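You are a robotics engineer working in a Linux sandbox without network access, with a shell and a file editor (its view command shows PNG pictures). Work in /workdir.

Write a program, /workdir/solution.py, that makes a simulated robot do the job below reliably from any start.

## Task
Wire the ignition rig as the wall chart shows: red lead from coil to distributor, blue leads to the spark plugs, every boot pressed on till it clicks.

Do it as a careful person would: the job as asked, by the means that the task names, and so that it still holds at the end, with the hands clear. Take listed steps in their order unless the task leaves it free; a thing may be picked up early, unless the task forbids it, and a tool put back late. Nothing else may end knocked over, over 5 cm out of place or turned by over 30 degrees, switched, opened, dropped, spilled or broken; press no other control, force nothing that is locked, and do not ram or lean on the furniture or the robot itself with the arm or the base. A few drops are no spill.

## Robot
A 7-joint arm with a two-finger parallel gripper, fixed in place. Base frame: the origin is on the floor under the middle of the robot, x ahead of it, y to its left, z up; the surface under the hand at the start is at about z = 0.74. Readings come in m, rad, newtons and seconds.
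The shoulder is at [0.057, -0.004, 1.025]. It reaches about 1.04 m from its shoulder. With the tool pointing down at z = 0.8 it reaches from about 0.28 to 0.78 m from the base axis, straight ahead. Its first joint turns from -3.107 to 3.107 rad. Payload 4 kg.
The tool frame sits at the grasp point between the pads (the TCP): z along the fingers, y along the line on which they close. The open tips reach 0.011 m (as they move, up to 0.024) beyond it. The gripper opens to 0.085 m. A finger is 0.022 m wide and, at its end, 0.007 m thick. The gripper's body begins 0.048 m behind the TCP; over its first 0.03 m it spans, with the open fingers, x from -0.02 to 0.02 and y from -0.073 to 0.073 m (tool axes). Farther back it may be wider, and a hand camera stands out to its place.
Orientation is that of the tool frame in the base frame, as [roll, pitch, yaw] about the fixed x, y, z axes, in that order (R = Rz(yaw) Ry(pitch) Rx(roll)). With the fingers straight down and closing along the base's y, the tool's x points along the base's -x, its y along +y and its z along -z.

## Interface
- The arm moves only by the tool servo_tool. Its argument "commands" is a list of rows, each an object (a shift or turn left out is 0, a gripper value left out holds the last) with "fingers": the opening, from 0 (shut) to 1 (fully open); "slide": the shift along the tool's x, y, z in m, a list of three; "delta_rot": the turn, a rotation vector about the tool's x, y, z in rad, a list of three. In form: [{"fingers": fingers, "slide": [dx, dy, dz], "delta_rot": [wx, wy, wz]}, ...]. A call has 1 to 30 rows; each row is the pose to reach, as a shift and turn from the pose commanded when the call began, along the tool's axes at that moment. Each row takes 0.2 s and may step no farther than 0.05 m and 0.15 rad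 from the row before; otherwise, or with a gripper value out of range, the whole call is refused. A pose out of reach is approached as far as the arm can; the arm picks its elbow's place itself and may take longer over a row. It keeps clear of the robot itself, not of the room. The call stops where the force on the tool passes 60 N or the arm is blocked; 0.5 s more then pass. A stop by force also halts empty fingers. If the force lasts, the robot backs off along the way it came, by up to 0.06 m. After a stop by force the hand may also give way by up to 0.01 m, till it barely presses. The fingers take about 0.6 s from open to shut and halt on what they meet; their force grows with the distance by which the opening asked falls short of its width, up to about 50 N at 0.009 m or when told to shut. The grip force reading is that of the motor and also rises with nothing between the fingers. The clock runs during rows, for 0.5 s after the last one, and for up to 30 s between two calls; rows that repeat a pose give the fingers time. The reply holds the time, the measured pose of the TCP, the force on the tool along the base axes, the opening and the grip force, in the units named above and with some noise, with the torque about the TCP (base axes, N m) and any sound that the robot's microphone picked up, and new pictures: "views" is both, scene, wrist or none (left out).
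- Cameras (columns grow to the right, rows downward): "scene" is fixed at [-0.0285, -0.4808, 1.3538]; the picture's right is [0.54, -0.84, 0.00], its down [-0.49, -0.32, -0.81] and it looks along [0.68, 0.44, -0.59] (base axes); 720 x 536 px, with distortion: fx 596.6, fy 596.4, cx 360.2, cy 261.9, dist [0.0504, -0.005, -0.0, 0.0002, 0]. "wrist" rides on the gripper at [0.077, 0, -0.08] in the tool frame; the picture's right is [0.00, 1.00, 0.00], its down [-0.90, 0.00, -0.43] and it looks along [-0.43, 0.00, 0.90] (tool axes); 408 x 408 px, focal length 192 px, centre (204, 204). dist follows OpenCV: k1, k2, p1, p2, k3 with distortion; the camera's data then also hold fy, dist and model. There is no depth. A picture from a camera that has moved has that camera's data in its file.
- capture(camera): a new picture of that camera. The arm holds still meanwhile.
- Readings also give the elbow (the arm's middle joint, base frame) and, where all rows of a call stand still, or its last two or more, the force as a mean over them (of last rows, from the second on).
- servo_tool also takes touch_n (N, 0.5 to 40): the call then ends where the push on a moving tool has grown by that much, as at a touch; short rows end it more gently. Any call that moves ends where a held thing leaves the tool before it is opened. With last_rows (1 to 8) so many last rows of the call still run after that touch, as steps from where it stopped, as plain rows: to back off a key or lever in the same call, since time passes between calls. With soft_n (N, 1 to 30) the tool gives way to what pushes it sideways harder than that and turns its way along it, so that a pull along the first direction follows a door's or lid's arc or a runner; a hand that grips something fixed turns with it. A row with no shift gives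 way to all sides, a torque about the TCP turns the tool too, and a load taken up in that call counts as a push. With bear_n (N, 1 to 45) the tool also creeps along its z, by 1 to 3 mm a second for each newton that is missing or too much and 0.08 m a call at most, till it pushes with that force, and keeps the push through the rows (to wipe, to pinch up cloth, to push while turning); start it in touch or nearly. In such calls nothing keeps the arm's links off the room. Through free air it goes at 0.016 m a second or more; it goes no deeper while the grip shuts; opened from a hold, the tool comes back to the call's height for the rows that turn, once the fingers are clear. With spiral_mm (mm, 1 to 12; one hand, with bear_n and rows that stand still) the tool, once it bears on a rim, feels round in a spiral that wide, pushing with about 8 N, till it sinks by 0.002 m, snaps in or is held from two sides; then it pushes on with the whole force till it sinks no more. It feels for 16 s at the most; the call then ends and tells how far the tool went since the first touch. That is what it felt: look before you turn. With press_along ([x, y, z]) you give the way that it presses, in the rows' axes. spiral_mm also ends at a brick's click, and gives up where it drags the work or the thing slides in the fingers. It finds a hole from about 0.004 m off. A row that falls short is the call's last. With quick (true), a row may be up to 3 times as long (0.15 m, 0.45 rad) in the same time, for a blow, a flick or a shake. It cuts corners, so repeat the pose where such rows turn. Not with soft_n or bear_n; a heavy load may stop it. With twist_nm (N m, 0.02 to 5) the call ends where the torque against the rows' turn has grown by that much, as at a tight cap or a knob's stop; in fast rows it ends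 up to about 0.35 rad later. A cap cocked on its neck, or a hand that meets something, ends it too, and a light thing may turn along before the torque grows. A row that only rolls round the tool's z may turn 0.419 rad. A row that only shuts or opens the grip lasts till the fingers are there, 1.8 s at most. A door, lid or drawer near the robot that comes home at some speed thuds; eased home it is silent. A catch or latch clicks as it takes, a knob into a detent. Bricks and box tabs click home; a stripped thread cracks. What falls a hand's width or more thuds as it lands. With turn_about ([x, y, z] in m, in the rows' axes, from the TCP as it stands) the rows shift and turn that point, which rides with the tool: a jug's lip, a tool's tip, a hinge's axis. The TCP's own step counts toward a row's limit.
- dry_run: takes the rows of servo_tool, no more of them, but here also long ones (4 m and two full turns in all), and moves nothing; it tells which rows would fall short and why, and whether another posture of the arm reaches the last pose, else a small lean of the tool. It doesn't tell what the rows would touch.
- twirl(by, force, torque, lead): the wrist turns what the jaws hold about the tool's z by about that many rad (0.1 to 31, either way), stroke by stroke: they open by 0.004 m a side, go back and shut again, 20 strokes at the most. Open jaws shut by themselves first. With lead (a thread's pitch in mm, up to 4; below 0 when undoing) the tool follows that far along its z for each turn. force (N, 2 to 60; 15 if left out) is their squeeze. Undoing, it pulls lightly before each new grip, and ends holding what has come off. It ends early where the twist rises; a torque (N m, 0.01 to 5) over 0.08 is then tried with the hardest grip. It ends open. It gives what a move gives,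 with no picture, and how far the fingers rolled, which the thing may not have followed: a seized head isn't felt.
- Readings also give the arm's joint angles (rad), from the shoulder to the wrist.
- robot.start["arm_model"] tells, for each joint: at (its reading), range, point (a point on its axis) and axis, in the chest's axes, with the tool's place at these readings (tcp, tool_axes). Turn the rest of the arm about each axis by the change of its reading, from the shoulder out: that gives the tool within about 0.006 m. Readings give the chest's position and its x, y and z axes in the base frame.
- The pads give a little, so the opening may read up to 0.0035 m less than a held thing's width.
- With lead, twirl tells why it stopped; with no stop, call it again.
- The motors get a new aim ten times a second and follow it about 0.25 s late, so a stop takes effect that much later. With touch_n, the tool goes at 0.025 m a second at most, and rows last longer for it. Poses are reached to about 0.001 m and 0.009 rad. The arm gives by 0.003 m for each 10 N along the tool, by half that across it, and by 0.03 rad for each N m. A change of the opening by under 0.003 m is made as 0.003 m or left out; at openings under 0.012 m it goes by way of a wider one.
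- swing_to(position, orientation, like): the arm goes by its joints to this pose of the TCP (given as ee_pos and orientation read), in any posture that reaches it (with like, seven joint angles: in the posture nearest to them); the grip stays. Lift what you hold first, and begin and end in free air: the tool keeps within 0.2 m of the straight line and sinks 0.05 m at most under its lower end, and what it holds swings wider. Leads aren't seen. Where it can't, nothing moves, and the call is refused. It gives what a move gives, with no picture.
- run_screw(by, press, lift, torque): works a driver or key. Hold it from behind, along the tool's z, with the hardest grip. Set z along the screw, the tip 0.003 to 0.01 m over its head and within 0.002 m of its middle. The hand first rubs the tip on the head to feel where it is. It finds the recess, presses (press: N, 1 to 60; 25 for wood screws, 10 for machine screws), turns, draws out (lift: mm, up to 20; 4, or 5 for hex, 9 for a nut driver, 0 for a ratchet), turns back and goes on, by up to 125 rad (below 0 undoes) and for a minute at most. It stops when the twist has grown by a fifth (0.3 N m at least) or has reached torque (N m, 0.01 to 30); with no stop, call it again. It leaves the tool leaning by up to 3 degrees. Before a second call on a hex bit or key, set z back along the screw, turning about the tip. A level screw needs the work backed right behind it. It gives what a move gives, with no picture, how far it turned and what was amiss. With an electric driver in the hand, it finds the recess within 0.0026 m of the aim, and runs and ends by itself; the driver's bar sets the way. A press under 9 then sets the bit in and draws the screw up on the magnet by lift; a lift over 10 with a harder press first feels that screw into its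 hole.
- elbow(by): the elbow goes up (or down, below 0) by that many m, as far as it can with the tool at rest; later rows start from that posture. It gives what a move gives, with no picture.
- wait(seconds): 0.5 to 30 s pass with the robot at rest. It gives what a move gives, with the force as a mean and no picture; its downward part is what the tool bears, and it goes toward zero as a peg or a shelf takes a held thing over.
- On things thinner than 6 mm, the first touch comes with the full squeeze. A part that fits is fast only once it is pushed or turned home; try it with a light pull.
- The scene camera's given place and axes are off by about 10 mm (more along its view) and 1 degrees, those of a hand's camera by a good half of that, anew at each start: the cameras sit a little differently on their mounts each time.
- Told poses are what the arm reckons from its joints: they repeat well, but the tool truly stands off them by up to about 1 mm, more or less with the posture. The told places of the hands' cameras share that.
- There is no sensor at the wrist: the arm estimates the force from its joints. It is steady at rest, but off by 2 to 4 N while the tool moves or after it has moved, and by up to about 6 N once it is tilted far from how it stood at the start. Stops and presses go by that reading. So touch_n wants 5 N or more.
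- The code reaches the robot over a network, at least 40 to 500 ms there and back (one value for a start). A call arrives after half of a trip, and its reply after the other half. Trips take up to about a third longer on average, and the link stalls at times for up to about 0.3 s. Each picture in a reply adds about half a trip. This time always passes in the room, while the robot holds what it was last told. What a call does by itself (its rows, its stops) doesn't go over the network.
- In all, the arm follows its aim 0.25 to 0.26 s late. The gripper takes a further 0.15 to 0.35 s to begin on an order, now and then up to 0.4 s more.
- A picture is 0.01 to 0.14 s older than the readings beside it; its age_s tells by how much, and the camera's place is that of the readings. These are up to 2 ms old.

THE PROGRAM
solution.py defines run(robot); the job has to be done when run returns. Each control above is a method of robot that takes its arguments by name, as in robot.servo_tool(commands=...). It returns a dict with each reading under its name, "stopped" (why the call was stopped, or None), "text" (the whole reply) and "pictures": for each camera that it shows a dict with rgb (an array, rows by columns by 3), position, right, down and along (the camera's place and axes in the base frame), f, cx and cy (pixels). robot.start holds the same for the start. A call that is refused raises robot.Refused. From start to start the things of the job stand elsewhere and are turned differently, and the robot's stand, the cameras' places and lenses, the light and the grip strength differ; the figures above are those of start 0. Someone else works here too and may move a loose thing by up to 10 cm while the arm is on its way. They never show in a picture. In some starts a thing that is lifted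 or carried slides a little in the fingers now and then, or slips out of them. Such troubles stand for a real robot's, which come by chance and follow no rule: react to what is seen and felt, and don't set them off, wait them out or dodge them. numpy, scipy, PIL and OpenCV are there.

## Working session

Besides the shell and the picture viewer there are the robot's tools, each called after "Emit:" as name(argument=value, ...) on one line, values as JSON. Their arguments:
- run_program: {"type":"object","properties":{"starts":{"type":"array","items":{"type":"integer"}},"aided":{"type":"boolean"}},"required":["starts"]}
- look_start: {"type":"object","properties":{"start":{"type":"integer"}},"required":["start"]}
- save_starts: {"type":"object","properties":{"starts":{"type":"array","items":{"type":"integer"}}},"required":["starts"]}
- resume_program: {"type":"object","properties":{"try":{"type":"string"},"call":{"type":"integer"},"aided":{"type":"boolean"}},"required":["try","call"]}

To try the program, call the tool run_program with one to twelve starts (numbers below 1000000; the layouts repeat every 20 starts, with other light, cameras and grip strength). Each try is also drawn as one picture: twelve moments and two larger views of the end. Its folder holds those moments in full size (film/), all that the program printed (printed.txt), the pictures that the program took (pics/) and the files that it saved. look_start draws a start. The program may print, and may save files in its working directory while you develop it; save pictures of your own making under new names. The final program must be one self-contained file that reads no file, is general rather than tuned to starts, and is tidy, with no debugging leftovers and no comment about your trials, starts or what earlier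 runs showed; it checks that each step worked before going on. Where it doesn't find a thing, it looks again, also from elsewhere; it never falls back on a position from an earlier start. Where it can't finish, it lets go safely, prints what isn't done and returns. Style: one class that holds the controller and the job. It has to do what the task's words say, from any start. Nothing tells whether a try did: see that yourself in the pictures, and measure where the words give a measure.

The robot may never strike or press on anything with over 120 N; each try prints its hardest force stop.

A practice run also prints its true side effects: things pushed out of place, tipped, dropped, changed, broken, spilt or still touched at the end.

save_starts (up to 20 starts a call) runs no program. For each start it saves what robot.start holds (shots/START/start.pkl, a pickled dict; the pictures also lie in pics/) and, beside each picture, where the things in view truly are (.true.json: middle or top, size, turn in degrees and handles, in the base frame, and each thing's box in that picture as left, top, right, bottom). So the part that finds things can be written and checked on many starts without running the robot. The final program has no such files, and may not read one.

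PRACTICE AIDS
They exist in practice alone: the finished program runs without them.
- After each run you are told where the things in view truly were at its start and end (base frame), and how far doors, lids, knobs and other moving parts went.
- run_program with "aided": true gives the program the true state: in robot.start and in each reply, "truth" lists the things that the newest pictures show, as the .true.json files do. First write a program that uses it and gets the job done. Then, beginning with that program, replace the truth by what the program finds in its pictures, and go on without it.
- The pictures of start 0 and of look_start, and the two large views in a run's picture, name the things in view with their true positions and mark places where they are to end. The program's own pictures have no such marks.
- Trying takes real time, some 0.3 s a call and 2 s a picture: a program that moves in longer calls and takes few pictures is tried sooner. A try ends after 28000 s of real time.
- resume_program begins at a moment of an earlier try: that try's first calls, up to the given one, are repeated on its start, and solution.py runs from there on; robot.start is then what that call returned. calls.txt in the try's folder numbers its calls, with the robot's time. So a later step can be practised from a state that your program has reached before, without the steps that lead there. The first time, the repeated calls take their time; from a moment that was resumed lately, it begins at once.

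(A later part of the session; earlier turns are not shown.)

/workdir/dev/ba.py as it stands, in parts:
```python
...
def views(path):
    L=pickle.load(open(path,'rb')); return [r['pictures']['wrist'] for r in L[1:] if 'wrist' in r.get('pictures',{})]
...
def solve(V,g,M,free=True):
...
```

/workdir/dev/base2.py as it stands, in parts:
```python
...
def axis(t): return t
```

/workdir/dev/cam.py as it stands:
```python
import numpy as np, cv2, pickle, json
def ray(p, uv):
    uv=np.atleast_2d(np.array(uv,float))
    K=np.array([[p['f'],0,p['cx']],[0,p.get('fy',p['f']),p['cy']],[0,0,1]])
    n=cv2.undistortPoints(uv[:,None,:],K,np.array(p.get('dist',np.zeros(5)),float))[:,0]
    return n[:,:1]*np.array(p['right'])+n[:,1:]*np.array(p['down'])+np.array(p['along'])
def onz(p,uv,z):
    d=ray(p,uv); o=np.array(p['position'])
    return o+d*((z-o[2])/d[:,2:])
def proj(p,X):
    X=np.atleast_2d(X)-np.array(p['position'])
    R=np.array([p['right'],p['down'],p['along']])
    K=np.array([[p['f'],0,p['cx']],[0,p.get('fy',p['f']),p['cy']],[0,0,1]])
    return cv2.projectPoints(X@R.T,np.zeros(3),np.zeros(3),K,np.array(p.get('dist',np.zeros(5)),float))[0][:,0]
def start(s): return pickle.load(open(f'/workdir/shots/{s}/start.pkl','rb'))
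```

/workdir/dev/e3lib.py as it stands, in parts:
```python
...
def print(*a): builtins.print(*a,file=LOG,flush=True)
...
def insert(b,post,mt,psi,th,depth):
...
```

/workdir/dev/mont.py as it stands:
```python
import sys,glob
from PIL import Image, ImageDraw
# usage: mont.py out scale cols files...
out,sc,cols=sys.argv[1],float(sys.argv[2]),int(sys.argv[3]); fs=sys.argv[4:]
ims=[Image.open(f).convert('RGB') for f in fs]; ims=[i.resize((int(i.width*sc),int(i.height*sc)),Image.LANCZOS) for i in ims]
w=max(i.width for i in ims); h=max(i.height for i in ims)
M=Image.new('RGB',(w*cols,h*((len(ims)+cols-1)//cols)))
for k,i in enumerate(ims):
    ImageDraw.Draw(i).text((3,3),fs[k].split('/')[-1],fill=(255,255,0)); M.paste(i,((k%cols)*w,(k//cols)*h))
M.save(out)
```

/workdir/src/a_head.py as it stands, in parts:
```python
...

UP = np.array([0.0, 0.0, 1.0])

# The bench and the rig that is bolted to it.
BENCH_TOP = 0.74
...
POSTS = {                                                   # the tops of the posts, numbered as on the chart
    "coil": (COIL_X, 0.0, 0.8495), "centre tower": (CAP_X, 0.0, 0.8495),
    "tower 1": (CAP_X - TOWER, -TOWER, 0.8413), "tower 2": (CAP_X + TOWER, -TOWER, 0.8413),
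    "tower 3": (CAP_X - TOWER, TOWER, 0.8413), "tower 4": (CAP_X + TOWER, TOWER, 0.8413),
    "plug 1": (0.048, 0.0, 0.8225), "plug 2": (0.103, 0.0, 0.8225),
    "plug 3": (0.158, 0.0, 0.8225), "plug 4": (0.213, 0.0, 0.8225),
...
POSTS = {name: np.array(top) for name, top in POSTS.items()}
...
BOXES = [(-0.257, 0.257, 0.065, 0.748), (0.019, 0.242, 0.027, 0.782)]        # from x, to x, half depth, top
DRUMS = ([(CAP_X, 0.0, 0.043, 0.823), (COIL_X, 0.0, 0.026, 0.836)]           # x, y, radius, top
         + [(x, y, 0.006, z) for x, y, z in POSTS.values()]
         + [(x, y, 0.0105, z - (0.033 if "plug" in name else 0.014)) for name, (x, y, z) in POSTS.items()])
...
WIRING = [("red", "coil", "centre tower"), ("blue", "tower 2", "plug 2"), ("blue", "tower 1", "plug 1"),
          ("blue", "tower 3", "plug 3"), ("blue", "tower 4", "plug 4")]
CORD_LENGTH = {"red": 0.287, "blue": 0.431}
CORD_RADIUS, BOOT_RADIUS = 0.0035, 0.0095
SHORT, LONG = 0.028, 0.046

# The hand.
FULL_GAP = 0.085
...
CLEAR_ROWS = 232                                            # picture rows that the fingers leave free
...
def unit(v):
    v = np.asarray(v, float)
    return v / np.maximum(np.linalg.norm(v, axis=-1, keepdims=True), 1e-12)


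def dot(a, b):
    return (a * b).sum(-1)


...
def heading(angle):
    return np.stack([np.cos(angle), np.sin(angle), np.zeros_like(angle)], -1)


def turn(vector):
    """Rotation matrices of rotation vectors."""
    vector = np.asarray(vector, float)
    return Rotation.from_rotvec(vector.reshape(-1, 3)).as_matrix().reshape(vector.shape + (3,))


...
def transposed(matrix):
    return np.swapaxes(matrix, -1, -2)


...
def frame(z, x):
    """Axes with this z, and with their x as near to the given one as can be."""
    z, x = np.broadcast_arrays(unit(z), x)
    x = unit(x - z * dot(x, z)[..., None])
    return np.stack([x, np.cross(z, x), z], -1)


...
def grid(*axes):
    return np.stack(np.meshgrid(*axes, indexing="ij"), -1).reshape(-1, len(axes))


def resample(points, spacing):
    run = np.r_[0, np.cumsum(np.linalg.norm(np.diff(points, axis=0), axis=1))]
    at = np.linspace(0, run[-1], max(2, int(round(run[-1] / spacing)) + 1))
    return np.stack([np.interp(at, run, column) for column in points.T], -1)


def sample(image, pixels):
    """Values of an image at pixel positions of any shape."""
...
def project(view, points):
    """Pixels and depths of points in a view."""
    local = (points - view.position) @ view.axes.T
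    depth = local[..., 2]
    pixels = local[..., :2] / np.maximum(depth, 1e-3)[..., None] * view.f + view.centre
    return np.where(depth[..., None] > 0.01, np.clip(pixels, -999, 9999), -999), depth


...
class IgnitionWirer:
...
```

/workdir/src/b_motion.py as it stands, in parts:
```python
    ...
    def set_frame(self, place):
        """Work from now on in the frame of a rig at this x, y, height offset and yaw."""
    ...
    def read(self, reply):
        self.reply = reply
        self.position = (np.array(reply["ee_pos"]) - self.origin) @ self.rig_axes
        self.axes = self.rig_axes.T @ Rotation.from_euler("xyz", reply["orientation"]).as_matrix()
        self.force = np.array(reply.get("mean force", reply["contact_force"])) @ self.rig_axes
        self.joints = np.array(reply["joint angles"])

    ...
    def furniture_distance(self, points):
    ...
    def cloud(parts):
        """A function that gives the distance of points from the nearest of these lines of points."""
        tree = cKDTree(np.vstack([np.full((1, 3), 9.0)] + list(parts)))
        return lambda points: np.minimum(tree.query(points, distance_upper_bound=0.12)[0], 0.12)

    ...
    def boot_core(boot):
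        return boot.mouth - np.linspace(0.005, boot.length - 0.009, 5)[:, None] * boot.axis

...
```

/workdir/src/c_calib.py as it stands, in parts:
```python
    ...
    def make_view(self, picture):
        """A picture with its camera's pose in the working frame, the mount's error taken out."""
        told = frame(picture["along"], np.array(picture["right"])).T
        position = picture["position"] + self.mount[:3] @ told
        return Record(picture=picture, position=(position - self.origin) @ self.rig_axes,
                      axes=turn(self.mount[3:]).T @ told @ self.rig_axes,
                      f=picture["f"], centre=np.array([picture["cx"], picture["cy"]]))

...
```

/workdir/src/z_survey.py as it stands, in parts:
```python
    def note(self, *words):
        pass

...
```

```bash
cd /workdir && python3 dev/mont.py /tmp/m.png 0.7 3 runs/007_start10/pics/000_scene.png $(ls runs/007_start10/pics/*_wrist.png | head -2) runs/007_start16/pics/000_scene.png $(ls runs/007_start16/pics/*_wrist.png | head -2) runs/007_start18/pics/000_scene.png $(ls runs/007_start18/pics/*_wrist.png | head -2); cat dev/coarse.py; python3 -c "
import numpy as np; print(np.load('dev/coarse.npy').round(3))"
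```

```text
from cam import *
def classes(rgb):
    f=cv2.GaussianBlur(rgb.astype(np.float32),(0,0),0.7)+3
    r,g,b=f[...,0],f[...,1],f[...,2]
    green=(g>1.17*r)&(g>1.08*b)&(g>25)
    red=(r>1.65*g)&(r>1.8*b)&(r>40)
    return green,red
def find(pics):
    # board points
    step=0.005
    xs=np.arange(-0.6,1.2,step); ys=np.arange(-1.0,1.0,step)
    G=np.stack(np.meshgrid(xs,ys,indexing='ij'),-1).reshape(-1,2)
    maps=[]
    for k,z in ((0,0.748),(1,0.82)):
        m=np.zeros(len(G),np.float32)
        for p in pics:
            X=np.c_[G,np.full(len(G),z)]
            uv=np.round(proj(p,X)).astype(int); h,w=p['rgb'].shape[:2]
            d=(X-p['position'])@p['along']; 
            ok=(d>0.6*np.linalg.norm(X-p['position'],axis=1))&(uv[:,0]>=0)&(uv[:,0]<w)&(uv[:,1]>=0)&(uv[:,1]<h)
            m[ok]=np.maximum(m[ok],classes(p['rgb'])[k][uv[ok,1],uv[ok,0]])
        maps.append(m.reshape(len(xs),len(ys)))
    best=(-1e9,)
    n=62; t=np.stack(np.meshgrid(*[np.arange(-n,n+1)*step]*2,indexing='ij'),-1)
    for yaw in np.radians(np.arange(0,360,2)):
        u=t@[np.cos(yaw),np.sin(yaw)]; v=t@[-np.sin(yaw),np.cos(yaw)]
        kg=np.where((abs(u)<0.26)&(abs(v)<0.065),1,np.where((abs(u)<0.29)&(abs(v)<0.1),-1,0)).astype(np.float32)
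        kr=(np.hypot(u+0.06,v)<0.042).astype(np.float32)*2
        sc=cv2.filter2D(maps[0],-1,kg)+cv2.filter2D(maps[1],-1,kr)
        i,j=np.unravel_index(sc.argmax(),sc.shape)
        if sc[i,j]>best[0]: best=(sc[i,j],xs[i],ys[j],yaw)
    return best
if __name__=='__main__':
    import time; out=[]
    for s in range(20):
        d=start(s); t=time.time()
        a=find([d['pictures']['scene']]); b=find([d['pictures']['wrist']])
        print(s,np.round(a[:3],3),round(np.degrees(a[3])),'|',np.round(b[:3],3),round(np.degrees(b[3])),round(time.time()-t,1)); out.append(a)
    np.save('coarse.npy',np.array(out))
[[ 1.536e+03  4.850e-01 -9.000e-02  3.910e+00]
 [ 1.899e+03  3.500e-01 -3.300e-01  3.142e+00]
 [ 1.593e+03  4.450e-01 -1.000e-01  3.910e+00]
 [ 1.679e+03  4.800e-01 -7.000e-02  3.944e+00]
 [ 1.594e+03  3.250e-01 -3.450e-01  3.142e+00]
 [ 1.512e+03  2.950e-01 -3.600e-01  3.142e+00]
 [ 1.807e+03  5.100e-01 -7.000e-02  3.944e+00]
 [ 1.685e+03  3.350e-01  2.800e-01  4.712e+00]
 [ 1.735e+03  3.400e-01  3.850e-01  4.712e+00]
 [ 1.823e+03  6.050e-01 -4.000e-02  3.910e+00]
 [ 1.610e+03  5.050e-01 -9.000e-02  3.944e+00]
 [ 1.670e+03  3.450e-01  2.850e-01  4.712e+00]
 [ 1.764e+03  5.350e-01 -4.500e-02  3.910e+00]
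 [ 1.780e+03  5.700e-01 -8.000e-02  3.944e+00]
 [ 1.720e+03  5.550e-01 -1.500e-02  3.944e+00]
 [ 1.734e+03  3.400e-01 -2.850e-01  3.176e+00]
 [ 1.738e+03  5.300e-01 -1.000e-01  3.910e+00]
 [ 1.872e+03  5.300e-01 -1.500e-02  3.910e+00]
 [ 1.695e+03  5.950e-01 -2.500e-02  3.944e+00]
 [ 1.548e+03  5.450e-01 -1.000e-01  3.944e+00]]
```

View /tmp/m.png

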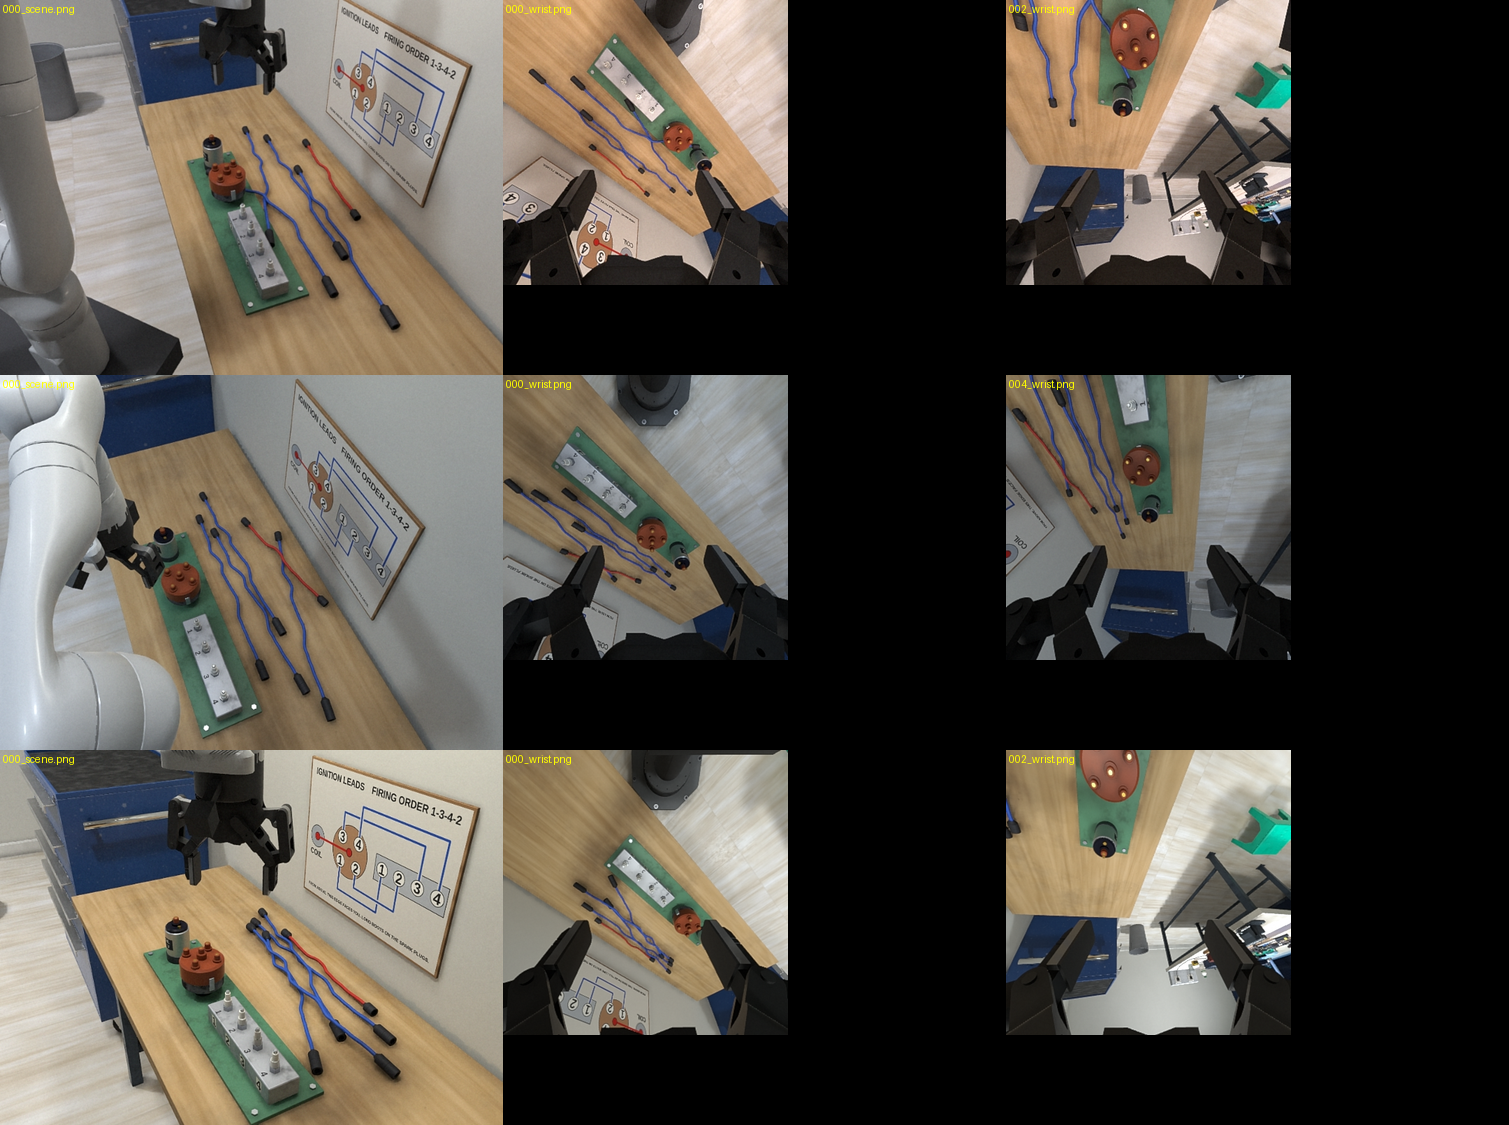

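```bash
cd /workdir && cat > dev/off.py <<'E'
# offline helpers: rebuild the controller's state from a run's log
import sys,pickle,glob,json,numpy as np,cv2,importlib,types,time
np.set_printoptions(suppress=True,precision=4,linewidth=200)
def module(job='z_survey'):
    src=''.join(open(f).read() for f in sorted(glob.glob('/workdir/src/[a-y]_*.py'))+['/workdir/src/%s.py'%job])
    open('/tmp/sol_mod.py','w').write(src); sys.path.insert(0,'/tmp'); sys.dont_write_bytecode=True
    import sol_mod; sol_mod.IgnitionWirer.note=lambda s,*w: print('   note:',*w) if VERBOSE[0] else None; sol_mod.IgnitionWirer.snap=lambda s,t:None
    return sol_mod
VERBOSE=[True]
def load(S,run,snap=-1,views=None):
    L=pickle.load(open('/workdir/runs/%s/log.pkl'%run,'rb')); sn=L['snaps'][snap]
    r=types.SimpleNamespace(start=L['start'],Refused=RuntimeError); w=S.IgnitionWirer(r)
    w.reply=sn['reply']; w.mount=sn['mount']; w.set_frame(sn['place']); w.front,w.wall=sn['front'],sn['wall']; w.seated=sn['seated']; w.gap=sn['gap']
    w.cords,w.boots=sn['model']
    for k,v in sn.get('more',{}).items(): setattr(w,k,v)
    pics={p['call']:p for c,p in L['pics'] if c=='wrist'}
    w.views=[w.make_view(pics[c]) for c in (views or sn['views']) if c in pics]
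    return w,L,pics
def truth(w,layout):
    out={}
    for c in ('scene','wrist'):
        for f in glob.glob('/workdir/shots/%d/pics/*%s*.true.json'%(layout,c)):
            for t in json.load(open(f)): out[json.dumps(t.get('middle'))]=t
    return list(out.values())
E
head -c 900 shots/4/pics/*scene*.true.json; ls shots/4/pics
python3 dev/zoom.py /tmp/z.png 3 $(ls runs/007_start13/pics/*_wrist.png | tail -2 | sed 's/$/:0,0,408,260/') $(ls runs/007_start7/pics/*_wrist.png | tail -2 | sed 's/$/:0,0,408,260/'); cat dev/zoom.py
```

```text
{"time_s": 0.0, "things": [{"name": "red ignition lead", "centre": [0.425, -0.633, 0.745], "corners": [[0.565, -0.615, 0.749], [0.565, -0.615, 0.749], [0.285, -0.649, 0.749], [0.285, -0.649, 0.749]], "top_z": 0.749, "box": [190, 217, 288, 363]}, {"name": "red lead short boot", "centre": [0.578, -0.613, 0.749], "size": [0.019, 0.019, 0.028], "yaw": -83.0, "tilt": 90, "foot_top_z": [0.736, 0.761], "box": [177, 361, 195, 380]}, {"name": "red lead short boot", "centre": [0.272, -0.65, 0.749], "size": [0.019, 0.019, 0.028], "yaw": -83.0, "tilt": 90, "foot_top_z": [0.736, 0.761], "box": [283, 202, 299, 220]}, {"name": "blue ignition lead", "centre": [0.43, -0.45, 0.745], "corners": [[0.64, -0.47, 0.749], [0.219, -0.45, 0.749], [0.219, -0.45, 0.749], [0.64, -0.47, 0.749]], "top_z": 0.749, "box": [230, 255, 406, 461]}, {"name": "blue lead short boot", "centre": [0.652, -0.473, 0.749], "size": [0000_scene.json
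000_scene.png
000_scene.true.json
000_wrist.json
000_wrist.png
000_wrist.true.json
import sys
from PIL import Image, ImageDraw
# zoom.py out scale  file:x0,y0,x1,y1 ...  (stacked vertically, ticks each 20 px)
out,sc=sys.argv[1],int(sys.argv[2]); ims=[]
for a in sys.argv[3:]:
    f,b=a.split(':'); b=[int(x) for x in b.split(',')]
    im=Image.open(f).convert('RGB').crop(b); im=im.resize((im.width*sc,im.height*sc),Image.BICUBIC); d=ImageDraw.Draw(im)
    for x in range((b[0]+19)//20*20,b[2],20): X=(x-b[0]+.5)*sc; d.line([X,0,X,6],fill=(255,255,0)); d.text((X+2,4),str(x),fill=(255,255,0))
    for y in range((b[1]+19)//20*20,b[3],20): Y=(y-b[1]+.5)*sc; d.line([0,Y,6,Y],fill=(255,255,0)); d.text((8,Y-5),str(y),fill=(255,255,0))
    ims.append(im)
M=Image.new('RGB',(max(i.width for i in ims),sum(i.height for i in ims))); y=0
for i in ims: M.paste(i,(0,y)); y+=i.height
M.save(out)
```

```bash
cd /workdir && python3 dev/mont.py /tmp/m.png 1 4 $(ls runs/007_start11/pics/*_wrist.png | tail -7) $(ls runs/007_start7/pics/*_wrist.png | tail -1) $(ls runs/007_start9/pics/*_wrist.png | tail -2) $(ls runs/007_start13/pics/*_wrist.png | tail -2)
```

```text
(no output)
```

View /tmp/m.png

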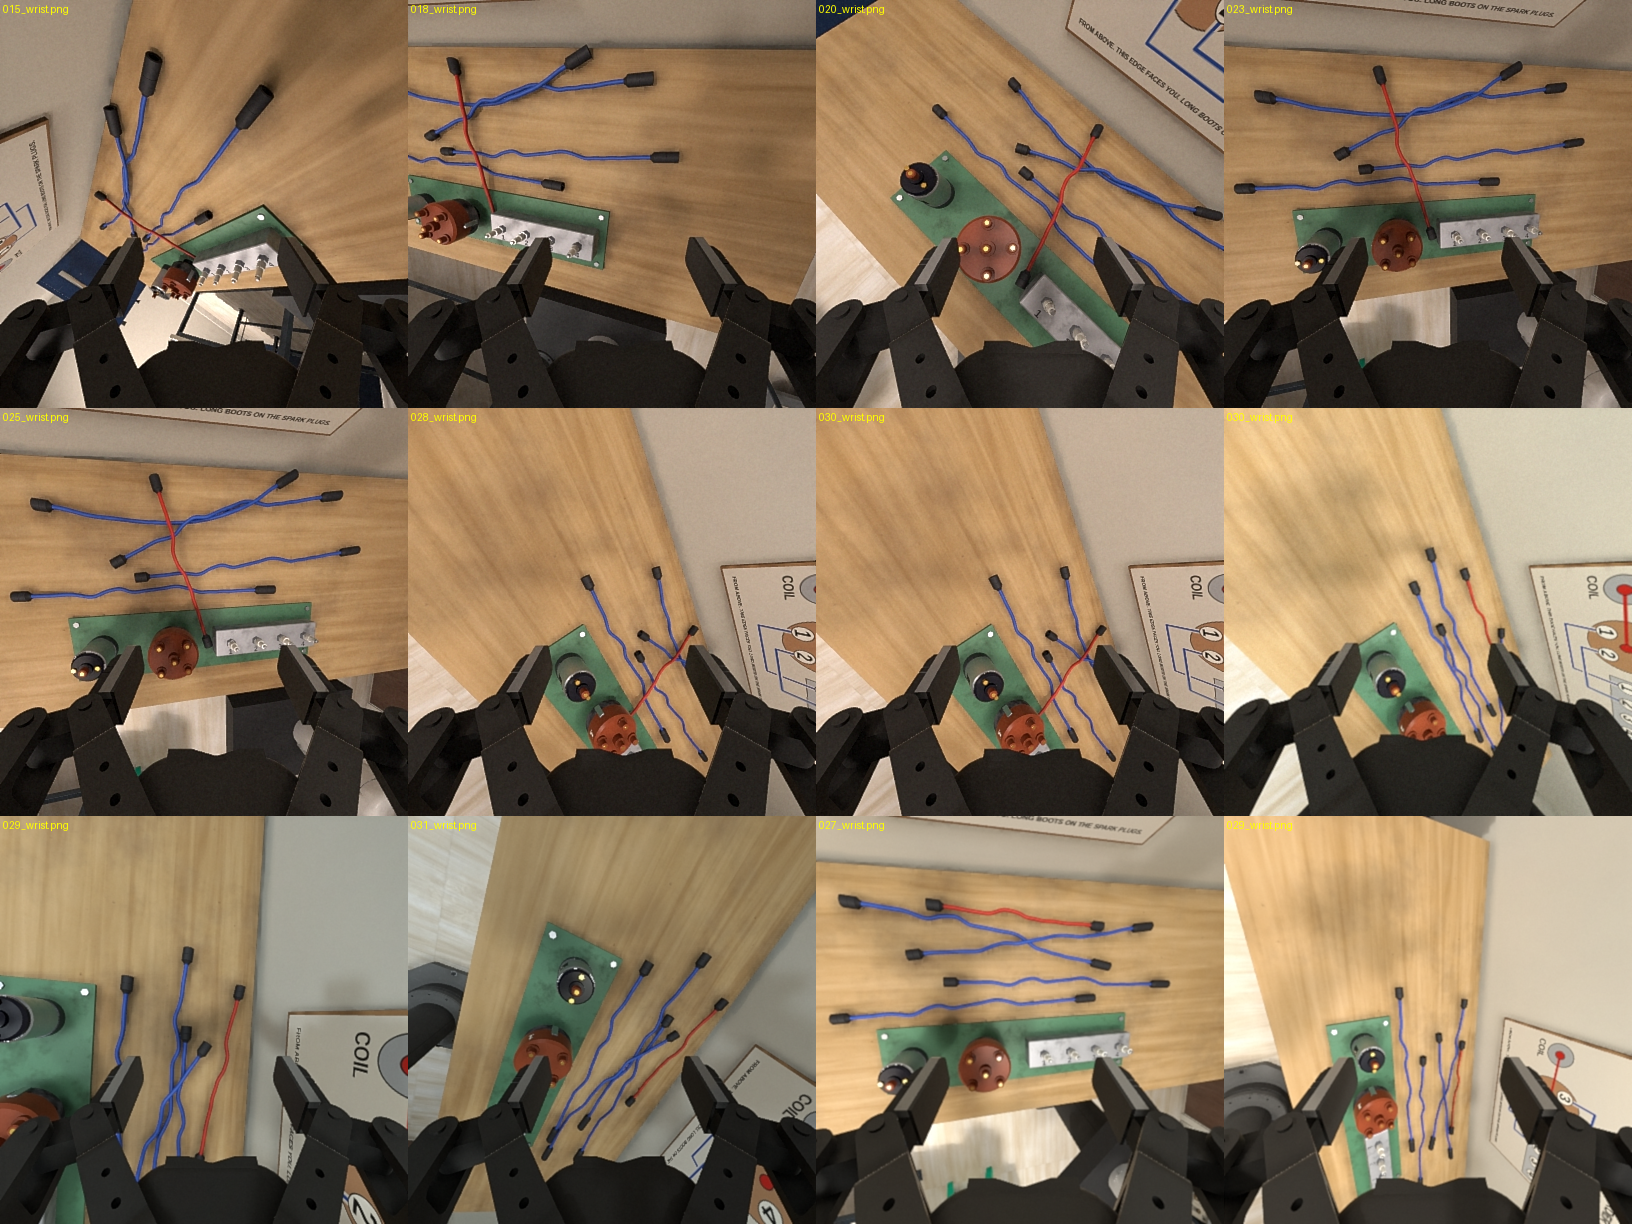

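```bash
cd /workdir && sed -i "s/out\[json.dumps(t.get('middle'))\]=t/out[json.dumps(t['centre'])+t['name']]=t/; s/for t in json.load(open(f)):/for t in json.load(open(f))['things']:/" dev/off.py && cat > /tmp/st.py <<'E'
import sys; sys.path.insert(0,'/workdir/dev'); from off import *
S=module()
for run,lay in [('006_start%d'%i,i) for i in (0,1,2,4,5,6)]+[('007_start%d'%i,i) for i in (7,9,11,13,3)]:
    w,L,pics=load(S,run); T=[t for t in truth(w,lay) if 'boot' in t['name']]
    C=(np.array([t['centre'] for t in T])-w.origin)@w.rig_axes
    B=[];W=[];BL=[];R=[];G=[];CAP=[]
    for v in w.views:
        rgb=v.picture['rgb']
        def at(P):
            px,d=S.project(v,P); ok=(px>3).all(1)&(px<[404,225]).all(1); return S.sample(rgb,px[ok]).astype(float)
        B.append(at(C)); wood=at(S.grid(np.arange(-0.5,0.5,0.01),np.arange(0.09,0.31,0.003),[0.7435])); W.append(np.median(wood,0) if len(wood)>50 else np.full(3,np.nan))
        BL.append(wood[wood[:,2]>1.6*wood[:,0]]); R.append(wood[wood[:,0]>2.6*wood[:,1]]); G.append(at(S.grid(np.arange(-0.2,0.2,0.01),[-0.055,0.055],[0.748])))
        CAP.append(at(S.grid(S.CAP_X+np.array([-0.03,0.03]),[0],[0.823])))
    B=np.vstack(B); f=lambda a:np.median(np.vstack(a),0).round()
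    print(run,'wood',np.nanmedian(W,0).round(),'sd r',np.nanstd(W,0)[0].round(),'boot',np.percentile(B,50,axis=0).round(),np.percentile(B.max(1),[5,90,98]).round(),'blue',f(BL),'red',f(R),'green',f(G),'cap',f(CAP))
E
python3 /tmp/st.py
```

```text
006_start0 wood [158. 131.  99.] sd r 10.0 boot [53. 52. 59.] [45. 68. 75.] blue [ 59.  75. 140.] red [156.  53.  46.] green [ 74. 104.  88.] cap [120.  66.  52.]
006_start1 wood [168. 141.  99.] sd r 5.0 boot [58. 58. 58.] [40. 68. 74.] blue [ 62.  82. 141.] red [160.  56.  42.] green [ 85. 121.  91.] cap [154.  81.  56.]
006_start2 wood [149. 122.  85.] sd r 12.0 boot [48. 47. 47.] [37. 57. 65.] blue [ 53.  70. 122.] red [143.  47.  36.] green [ 72. 100.  76.] cap [122.  63.  45.]
006_start4 wood [161. 128.  94.] sd r 20.0 boot [55. 53. 53.] [34. 64. 84.] blue [ 61.  76. 135.] red [162.  56.  44.] green [ 83. 113.  87.] cap [146.  78.  57.]
006_start5 wood [137. 120.  93.] sd r 16.0 boot [46. 50. 53.] [40. 68. 72.] blue [ 58.  75. 134.] red [129.  41.  38.] green [ 71. 101.  83.] cap [126.  70.  53.]
006_start6 wood [157. 149. 113.] sd r 12.0 boot [49. 55. 64.] [46. 77. 87.] blue [ 65.  90. 156.] red [177.  65.  57.] green [ 78. 126. 103.] cap [128.  78.  60.]
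007_start7 wood [230. 190. 138.] sd r 17.0 boot [81. 80. 80.] [64. 92. 97.] blue [104. 123. 197.] red [198.  70.  56.] green [124. 169. 130.] cap [206. 110.  78.]
007_start9 wood [145. 122.  91.] sd r 9.0 boot [48. 49. 51.] [40. 57. 60.] blue [ 60.  74. 126.] red [148.  54.  43.] green [ 73. 105.  83.] cap [109.  60.  42.]
007_start11 wood [170. 130.  90.] sd r 13.0 boot [55. 50. 49.] [ 41.  66. 151.] blue [ 63.  74. 127.] red [158.  54.  43.] green [ 82. 106.  80.] cap [134.  65.  43.]
007_start13 wood [190. 156. 114.] sd r 12.0 boot [63. 62. 61.] [ 53.  76. 104.] blue [ 81.  94. 156.] red [174.  62.  50.] green [100. 136. 104.] cap [167.  92.  67.]
007_start3 wood [171. 140.  98.] sd r 11.0 boot [59. 58. 56.] [45. 67. 71.] blue [ 72.  83. 137.] red [170.  62.  50.] green [ 84. 114.  85.] cap [149.  79.  56.]
```

```bash
cd /workdir && cat > src/d_leads.py <<'E'

    # ------------------------------------------------------------------ seeing the leads

    def measure_light(self):
        """The gains that turn the bench's wood into its nominal colour."""
        points = grid(np.arange(-0.45, 0.45, 0.01), np.r_[-0.11:-0.08:0.01, 0.08:0.28:0.01], [BENCH_TOP])
        colours = []
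        for view in self.views:
            pixels = project(view, points)[0]
            colours.append(sample(view.picture["rgb"], pixels[(pixels > 1).all(1) & (pixels < [406, CLEAR_ROWS]).all(1)]))
        self.gains = np.float32(WOOD / np.median(np.vstack(colours), axis=0))

    def segment(self, view):
        """Give a view, at twice its size, its brightness and for each colour the depth inside that colour's patches."""
        colour = cv2.GaussianBlur(view.picture["rgb"] * self.gains, (0, 0), 0.4)
        red, green, blue = cv2.split(cv2.resize(colour, None, fx=2, fy=2, interpolation=cv2.INTER_CUBIC))
        value = np.maximum(np.maximum(red, green), blue)
        warm, greenish = (red - blue) / (red + 0.1), (green - (red + blue) / 2) / (green + 0.1)
        bluish, reddish = (blue - (red + green) / 2) / (blue + 0.1), (red - green) / (red + 0.1)

        grey = (warm < 0.22) & (greenish < 0.1) & (bluish < 0.17)
        lower = (grey & (value < 0.72) | (value < 0.25)).astype(np.uint8)
        lower[:2 * CLEAR_ROWS - 40] = 0
        labels = cv2.connectedComponents(cv2.morphologyEx(lower, cv2.MORPH_OPEN, np.ones((5, 5))))[1]
        hand = np.isin(labels, labels[-1][labels[-1] > 0])
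        free = cv2.dilate(hand.astype(np.uint8), np.ones((15, 15))) == 0
        parts = [np.zeros(value.shape, np.uint8) for _ in range(3)]
        for part, (x, y, radius, top) in [(0, DRUMS[0]), (1, DRUMS[1])] + [(1, drum) for drum in DRUMS[2:]]:
            base = BOXES[0][3] if radius > 0.02 else top - 0.03
            self.draw_hull(parts[part], view, (radius + 0.002) * RING[:, None] + [(x, y, base), (x, y, top)])
        self.draw_hull(parts[2], view, grid(BOXES[1][:2], (-BOXES[1][2], BOXES[1][2]), (BOXES[0][3], BOXES[1][3])))
        rig = (parts[0] | parts[1]) > 0

        masks = {"blue": (bluish > 0.17) & (value > 0.38), "red": reddish > np.where(rig, 0.53, 0.35),
                 "dark": grey & (value < 0.56)}
        lead = cv2.dilate((masks["blue"] | masks["red"] | masks["dark"]).astype(np.uint8), np.ones((3, 3))) > 0
        against = np.float32(free * np.where(rig | (parts[2] > 0), 0.05, np.where(lead, 0.15, 1.0)))
        view.maps = {}
        for name, mask in masks.items():
            inside, outside = (cv2.distanceTransform(m.astype(np.uint8), cv2.DIST_L2, 3) for m in (mask, ~mask))
            trust = np.float32(free & ~rig if name == "dark" else free)
            view.maps[name] = cv2.merge([(inside - outside.clip(0, 99)) / 2, trust, against])
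        view.edges = cv2.merge([value, np.float32(masks["dark"]), np.float32(free)])

    @staticmethod
    def draw_hull(image, view, points):
        pixels, depth = project(view, points.reshape(-1, 3))
        if depth.min() > 0.01:
            cv2.fillConvexPoly(image, cv2.convexHull(np.int32(2 * pixels + 1)), 1)

    def evidence(self, points, colour, radius, views=None):
        """How well the views agree that a body of this colour and radius is centred on each point: 1 at best."""
        total, weight = np.zeros(points.shape[:-1]), np.full(points.shape[:-1], 0.7)
        for view in views or self.views:
            if not hasattr(view, "maps"):
                self.segment(view)
            pixels, depth = project(view, points)
            inside, trust, against = np.moveaxis(sample(view.maps[colour], 2 * pixels + 0.5), -1, 0)
            share = np.where(inside > 0, trust, against)
            total += share * np.clip(inside * depth / view.f / radius, -2.5, 1)
            weight += share
        return total / weight

    def spot_boots(self):
        """Likely boots: dark bodies with a cord at one end."""
        points = grid(np.arange(-0.66, 0.72, 0.005), np.arange(self.front - 0.02, self.wall, 0.005), np.arange(0.7495, 0.9, 0.005))
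        for view in self.views:
            points = points[self.evidence(points, "dark", 0.007, [view]) > -0.4]
        worth = self.evidence(points, "dark", 0.007)
        keep = (worth > 0.25) & (self.furniture_distance(points) > 0.004)
        points, worth = points[keep], worth[keep]
        axes = np.vstack([heading(np.linspace(0, 2 * np.pi, max(1, int(36 * np.cos(slope))), endpoint=False)) * np.cos(slope)
                          + np.sin(slope) * UP for slope in np.radians(np.arange(-90, 46, 15))])
        centres = []
        while len(points) and len(centres) < 400:
            centres.append(points[worth.argmax()])
            keep = np.linalg.norm(points - centres[-1], axis=1) > 0.0052
            points, worth = points[keep], worth[keep]
        if not centres:
            return []
        line = np.array(centres)[:, None, None] + axes[:, None] * np.array([-0.032, -0.024, -0.017, -0.004, 0.01])[:, None]
        body = self.evidence(line[:, :, 3:], "dark", 0.007).min(-1)
        stubs = np.array([self.evidence(line[:, :, :3], colour, CORD_RADIUS).mean(-1) for colour in CORD_LENGTH])
        worth = np.minimum(stubs.max(0), 0.6) + np.minimum(body, 0.6)
        worth[np.minimum(stubs.max(0), body) < 0.05] = 0
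        found = []
        while worth.max() > 0.45 and len(found) < 20:
            i, j = np.unravel_index(worth.argmax(), worth.shape)
            colour = list(CORD_LENGTH)[stubs[:, i, j].argmax()]
            tail = centres[i] - 0.0125 * axes[j]
            worth[np.linalg.norm(line[:, :, 2] - line[i, j, 2], axis=-1) < 0.012] = 0
            boot = max((self.fit_boot(Record(mouth=tail + length * axes[j], axis=axes[j], length=length, post=None))
                        for length in ((SHORT, LONG) if colour == "blue" else (SHORT,))), key=lambda fitted: fitted.quality)
            if boot.quality > 0.2 and not any(self.overlap(boot, other) for _, other in found):
                found.append((colour, boot))
        return found

    def overlap(self, boot, other):
        return np.linalg.norm(self.boot_core(boot)[:, None] - self.boot_core(other), axis=-1).min() < 0.011

    def outline(self, boot, view, gate):
        """Points of a boot's outline in a view, their outward normals, and the edges found near them."""
        stations = [(0.0, BOOT_RADIUS), (boot.length - 0.006, BOOT_RADIUS), (boot.length, 0.0055)]
        ring = RING @ frame(boot.axis, [0.3, 0.5, 0.8]).T
        corners = np.vstack([boot.mouth - back * boot.axis + radius * ring for back, radius in stations])
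        pixels, depth = project(view, corners)
        if depth.min() < 0.04 or pixels.max(0).min() < 0 or pixels.min() > 408:
            return None
        hull = cv2.convexHull(np.float32(pixels), returnPoints=False)[:, 0]
        loop = resample(corners[np.r_[hull, hull[0]]], 0.0025)
        points, pixels = (loop[1:] + loop[:-1]) / 2, project(view, loop)[0]
        normals = unit(np.diff(pixels, axis=0))[:, ::-1] * [1, -1]
        pixels = project(view, points)[0]
        normals *= np.sign(dot(normals, pixels - pixels.mean(0)))[:, None]
        reach = max(1.5, gate * view.f / depth.mean())
        steps = np.arange(-reach - 1, reach + 1.01, 0.25)
        value, dark, free = np.moveaxis(sample(view.edges, 2 * (pixels[:, None] + steps[:, None] * normals[:, None]) + 0.5), -1, 0)
        rise = (value[:, 6:-2] - value[:, 2:-6]) / (value[:, :-8] + 0.25) * dark[:, :-8] * (1 - 0.4 * (steps[4:-4] / reach) ** 2)
        best = rise.argmax(1)
        rows = np.arange(len(points))
        open_view = free.min(1) > 0.5
        found = open_view & (rise[rows, best] > 0.16) & (best > 0) & (best < rise.shape[1] - 1)
        return Record(view=view, points=points[found], normals=normals[found], scale=depth.mean() / view.f,
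                      edges=(pixels + steps[4:-4][best, None] * normals)[found], count=open_view.sum())

    def fit_boot(self, boot, views=None, gates=(0.007, 0.005, 0.003, 0.002)):
        """Move a boot until its outline lies on the edges in the views. Its quality is the share that does."""
        boot = Record(**vars(boot))
        for gate in gates:
            outlines = [found for found in (self.outline(boot, view, gate) for view in views or self.views) if found]
            middle, sides = boot.mouth - boot.axis * boot.length / 2, frame(boot.axis, [0.3, 0.5, 0.8])[:, :2]
            slopes, misses, noise = [np.zeros((0, 6))], [[]], [[]]
            for found in outlines:
                pixels, depth = project(found.view, found.points)
                pull = np.c_[found.normals, -dot(found.normals, pixels - found.view.centre) / found.view.f] @ found.view.axes
                stretch = np.linalg.norm(pull, axis=1)
                pull /= stretch[:, None]
                slopes.append(np.c_[pull, np.cross(found.points - middle, pull) @ sides, np.ones(len(pull))])
                misses.append(dot(found.normals, found.edges - pixels) * depth / found.view.f / stretch)
                noise.append(np.full(len(pull), 0.0003 + 0.3 * found.scale))
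            slopes, misses, noise = np.vstack(slopes), np.concatenate(misses), np.concatenate(noise)
            step, left = np.zeros(6), misses
            for _ in range(5):
                weights = 1 / (noise ** 2 + (gate / 6) ** 2 + left ** 2)
                knowledge = slopes.T @ (slopes * weights[:, None]) + np.diag(np.array([0.004] * 3 + [0.15] * 2 + [0.0002]) ** -2)
                step = np.linalg.solve(knowledge, slopes.T @ (weights * misses))
                left = misses - slopes @ step
            boot.axis = turn(sides @ step[3:5]) @ boot.axis
            boot.mouth = middle + step[:3] + boot.axis * boot.length / 2
        boot.quality = (abs(left) < 1.5 * noise).sum() / (sum(found.count for found in outlines) + 10)
        boot.doubt = np.sqrt(np.linalg.eigvalsh(np.linalg.inv(knowledge)[:3, :3])[-1])
        return boot

    def trace(self, colour, boot, taken):
        """Follow the cord from a boot's tail to its other boot, keeping off the cords that are taken."""
        step, length = 0.008, CORD_LENGTH[colour]
        far_length = LONG if colour == "blue" and boot.length == SHORT else SHORT
        bends = np.vstack([np.zeros((1, 3))] + [angle * RING[first::3] for first, angle in ((0, 0.16), (1, 0.34), (2, 0.34))])
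        points, ways, scores = (boot.mouth - boot.length * boot.axis)[None], -boot.axis[None], np.zeros(1)
        history, best = [], None
        for count in range(1, int(length / step) + 4):
            sides = frame(ways, [0.3, 0.5, 0.8])
            ways = unit(ways[:, None] + bends @ transposed(sides)).reshape(-1, 3)
            parents = np.repeat(np.arange(len(points)), len(bends))
            history.append([points, None])
            points = points[parents] + step * ways
            scores = (scores[:, None] - 2.0 * dot(bends, bends)).ravel() + self.evidence(points, colour, CORD_RADIUS)
            scores -= 300 * np.clip(0.0025 + np.where(points[:, 1] > self.front, BENCH_TOP, 0) - points[:, 2], 0, None)
            scores -= 250 * np.clip(0.005 - taken(points), 0, None)
            order = np.argsort(-scores)
            cells = np.c_[np.floor(points[order] / 0.003), np.round(ways[order] * 1.5)] @ 1009.0 ** np.r_[0:3, -1, -1.3, -1.6]
            keep = order[np.sort(np.unique(cells, return_index=True)[1])[:220]]
            points, ways, scores = points[keep], ways[keep], scores[keep]
            history[-1][1] = parents[keep]
            if abs(count * step - length) < 0.025:
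                body = points[:, None] + ways[:, None] * np.linspace(0.006, far_length - 0.006, 4)[:, None]
                worth = ((scores / count * length / step + 6 * self.evidence(body, "dark", 0.007).mean(1))
                         - ((count * step - length) / 0.014) ** 2) / (length / step + 6)
                if best is None or worth.max() > best[0]:
                    best = (worth.max(), count, worth.argmax(), points[worth.argmax()], ways[worth.argmax()])
        score, count, index, tail, way = best
        line = [tail]
        for earlier, parents in history[count - 1::-1]:
            index = parents[index]
            line.append(earlier[index])
        far = Record(mouth=tail + far_length * way, axis=way, length=far_length, post=None)
        return Record(colour=colour, points=np.array(line[::-1]), boots=[boot, far], score=score)

    def seated_boot(self, post):
        length, depth = (LONG, 0.0165) if "plug" in post else (SHORT, 0.012)
        return Record(mouth=POSTS[post] - depth * UP, axis=-UP, length=length, post=post, quality=1.0)

    def find_leads(self):
        """Build the picture of all five leads from the views at hand."""
        self.cords = []

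        def taken():
            return self.cloud(resample(cord.points, 0.002) for cord in self.cords)

        def accept(cord):
            if cord.boots[1].post is None:
                cord.boots[1] = self.fit_boot(cord.boots[1])
            self.cords.append(cord)

        for colour, first, second in WIRING:
            if first in self.seated:
                cord = self.trace(colour, self.seated_boot(first), taken())
                if second in self.seated:
                    cord.boots[1] = self.seated_boot(second)
                accept(cord)
        seeds = self.spot_boots()
        traces = []
        while True:
            known = [boot for cord in self.cords for boot in cord.boots]
            wanted = {colour: sum(row[0] == colour for row in WIRING) - sum(cord.colour == colour for cord in self.cords)
                      for colour in CORD_LENGTH}
            traces += [Record(colour=colour, boots=[boot], score=1.0 + boot.quality, made=-1) for colour, boot in seeds]
            seeds = []
            traces = [cord for cord in traces
                      if wanted[cord.colour] and not any(self.overlap(cord.boots[0], boot) for boot in known)]
            cord = max(traces, key=lambda cord: cord.score, default=None)
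            if cord is None or cord.score < 0.1:
                break
            if cord.made < 0 or cord.made < len(self.cords) and (taken()(cord.points) < 0.004).sum() > 1:
                vars(cord).update(vars(self.trace(cord.colour, cord.boots[0], taken())), made=len(self.cords))
            else:
                accept(cord)
        self.boots = known + [cord.boots[0] for cord in traces if cord.boots[0].quality > 0.5]
        self.note("leads", [(c.colour, round(c.score, 2), [(b.post or round(b.quality, 2)) for b in c.boots]) for c in self.cords], len(self.boots))
E
python3 - <<'E'
p='/workdir/src/a_head.py'; s=open(p).read()
s=s.replace("SHORT, LONG = 0.028, 0.046\n","SHORT, LONG = 0.028, 0.046\nWOOD = np.array([1.0, 0.82, 0.59])                          # the bench's colour in white light\n")
s=s.replace("UP = np.array([0.0, 0.0, 1.0])\n","UP = np.array([0.0, 0.0, 1.0])\nRING = np.array([(np.cos(angle), np.sin(angle), 0.0) for angle in np.radians(np.arange(0, 360, 20))])\n")
open(p,'w').write(s)
E
cat >> dev/off.py <<'E'
def overlay(S,w,v,sc=2,crop=None,extra=()):
    im=cv2.resize(v.picture['rgb'],None,fx=sc,fy=sc,interpolation=cv2.INTER_CUBIC).copy()
    cols=[(255,255,0),(0,255,0),(0,255,255),(255,0,255),(255,255,255),(255,128,0)]
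    P=lambda X:np.int32(np.round((S.project(v,X)[0]*sc+(sc-1)/2)*16))
    def boot(b,c):
        ring=S.RING@S.frame(b.axis,[0.3,0.5,0.8]).T
        X=np.vstack([b.mouth-s*b.axis+r*ring for s,r in ((0,0.0095),(b.length-0.006,0.0095),(b.length,0.0055))])
        if S.project(v,X)[1].min()>0.02: cv2.polylines(im,[cv2.convexHull(P(X))],True,c,1,cv2.LINE_AA,4)
    for b in list(w.boots)+list(extra): boot(b,(255,0,0))
    for k,c in enumerate(w.cords):
        ok=S.project(v,c.points)[1]>0.02
        cv2.polylines(im,[P(c.points[ok])],False,cols[k%6],1,cv2.LINE_AA,4)
        for b in c.boots: boot(b,cols[k%6])
    cv2.putText(im,str(v.picture.get('call')),(3,14),0,0.5,(255,255,0),1)
    return im if crop is None else im[crop[1]*sc:crop[3]*sc,crop[0]*sc:crop[2]*sc]
def mont(ims,cols,out='/tmp/m.png'):
    h=max(i.shape[0] for i in ims); wd=max(i.shape[1] for i in ims); M=np.zeros((h*((len(ims)+cols-1)//cols),wd*cols,3),np.uint8)
    for k,i in enumerate(ims): M[k//cols*h:k//cols*h+i.shape[0],k%cols*wd:k%cols*wd+i.shape[1]]=i
    cv2.imwrite(out,M[...,::-1])
E
cat > dev/t_leads.py <<'E'
import sys; sys.path.insert(0,'/workdir/dev'); from off import *
S=module()
for run in sys.argv[1:]:
    lay=int(run.split('start')[1])%20
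    w,L,pics=load(S,run); w.measure_light(); w.views=w.views[-7:]
    t=time.time(); w.find_leads(); print(run,'time',round(time.time()-t,1))
    T=[t for t in truth(w,lay) if 'boot' in t['name']]
    for t in T:
        c=(np.array(t['centre'])-w.origin)@w.rig_axes
        b=min(w.boots,key=lambda b:np.linalg.norm(b.mouth-b.axis*b.length/2-c)); e=b.mouth-b.axis*b.length/2-c
        yaw=np.degrees(np.arctan2(b.axis[1],b.axis[0])+w.place[3])-90-t['yaw']; yaw=(yaw+90)%180-90
        bad=np.linalg.norm(e)>0.003 or abs(yaw)>8 or abs(b.length-t['size'][2])>0.002
        if bad or len(sys.argv)==2: print('  ',t['name'],c,(e*1000).round(1),round(yaw,1),b.length,round(b.quality,2),round(b.doubt*1000,2),'BAD' if bad else '')
    print('   lengths',[round(np.linalg.norm(np.diff(c.points,axis=0),axis=1).sum(),3) for c in w.cords])
mont([overlay(S,w,v,2,(0,0,408,330)) for v in w.views[1:5]],2)
E
python3 dev/t_leads.py 007_start11
```

```text
   note: leads [('blue', np.float64(0.77), [np.float64(0.7), np.float64(0.78)]), ('blue', np.float64(0.76), [np.float64(0.74), np.float64(0.84)]), ('red', np.float64(0.75), [np.float64(0.37), np.float64(0.53)]), ('blue', np.float64(0.64), [np.float64(0.68), np.float64(0.78)]), ('blue', np.float64(0.64), [np.float64(0.78), np.float64(0.75)])] 10
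007_start11 time 3.2
   red lead short boot [-0.0772  0.2968  0.7489] [ 0.3 -0.3 -1.2] 6.0 0.028 0.53 0.26 
   red lead short boot [ 0.004  -0.0002  0.7569] [ 1.2 -1.9 -2.7] -9.1 0.028 0.37 1.14 BAD
   blue lead short boot [-0.3201  0.1096  0.7489] [-1.   0.1 -1.7] -0.1 0.028 0.75 0.33 
   blue lead long boot [0.137  0.0999 0.7489] [-1.5 -0.4 -0.9] -0.5 0.046 0.78 0.23 
   blue lead short boot [-0.1151  0.1357  0.7489] [-0.2  0.2 -1.6] 0.9 0.028 0.68 0.28 
   blue lead long boot [0.3409 0.177  0.7489] [-0.8  0.3 -1.8] 0.1 0.046 0.78 0.3 
   blue lead short boot [-0.2621  0.2577  0.7489] [-0.9  0.5 -1.4] -1.6 0.028 0.74 0.27 
   blue lead long boot [0.1758 0.3159 0.7499] [ 0.   0.1 -1.2] 0.0 0.046 0.84 0.2 
   blue lead short boot [-0.1541  0.1667  0.7499] [ 0.1  0.3 -1.7] 3.1 0.028 0.7 0.28 
   blue lead long boot [0.2808 0.289  0.7489] [ 0.2  0.7 -1.4] 1.7 0.046 0.78 0.3 
   lengths [np.float64(0.424), np.float64(0.424), np.float64(0.288), np.float64(0.432), np.float64(0.432)]
```

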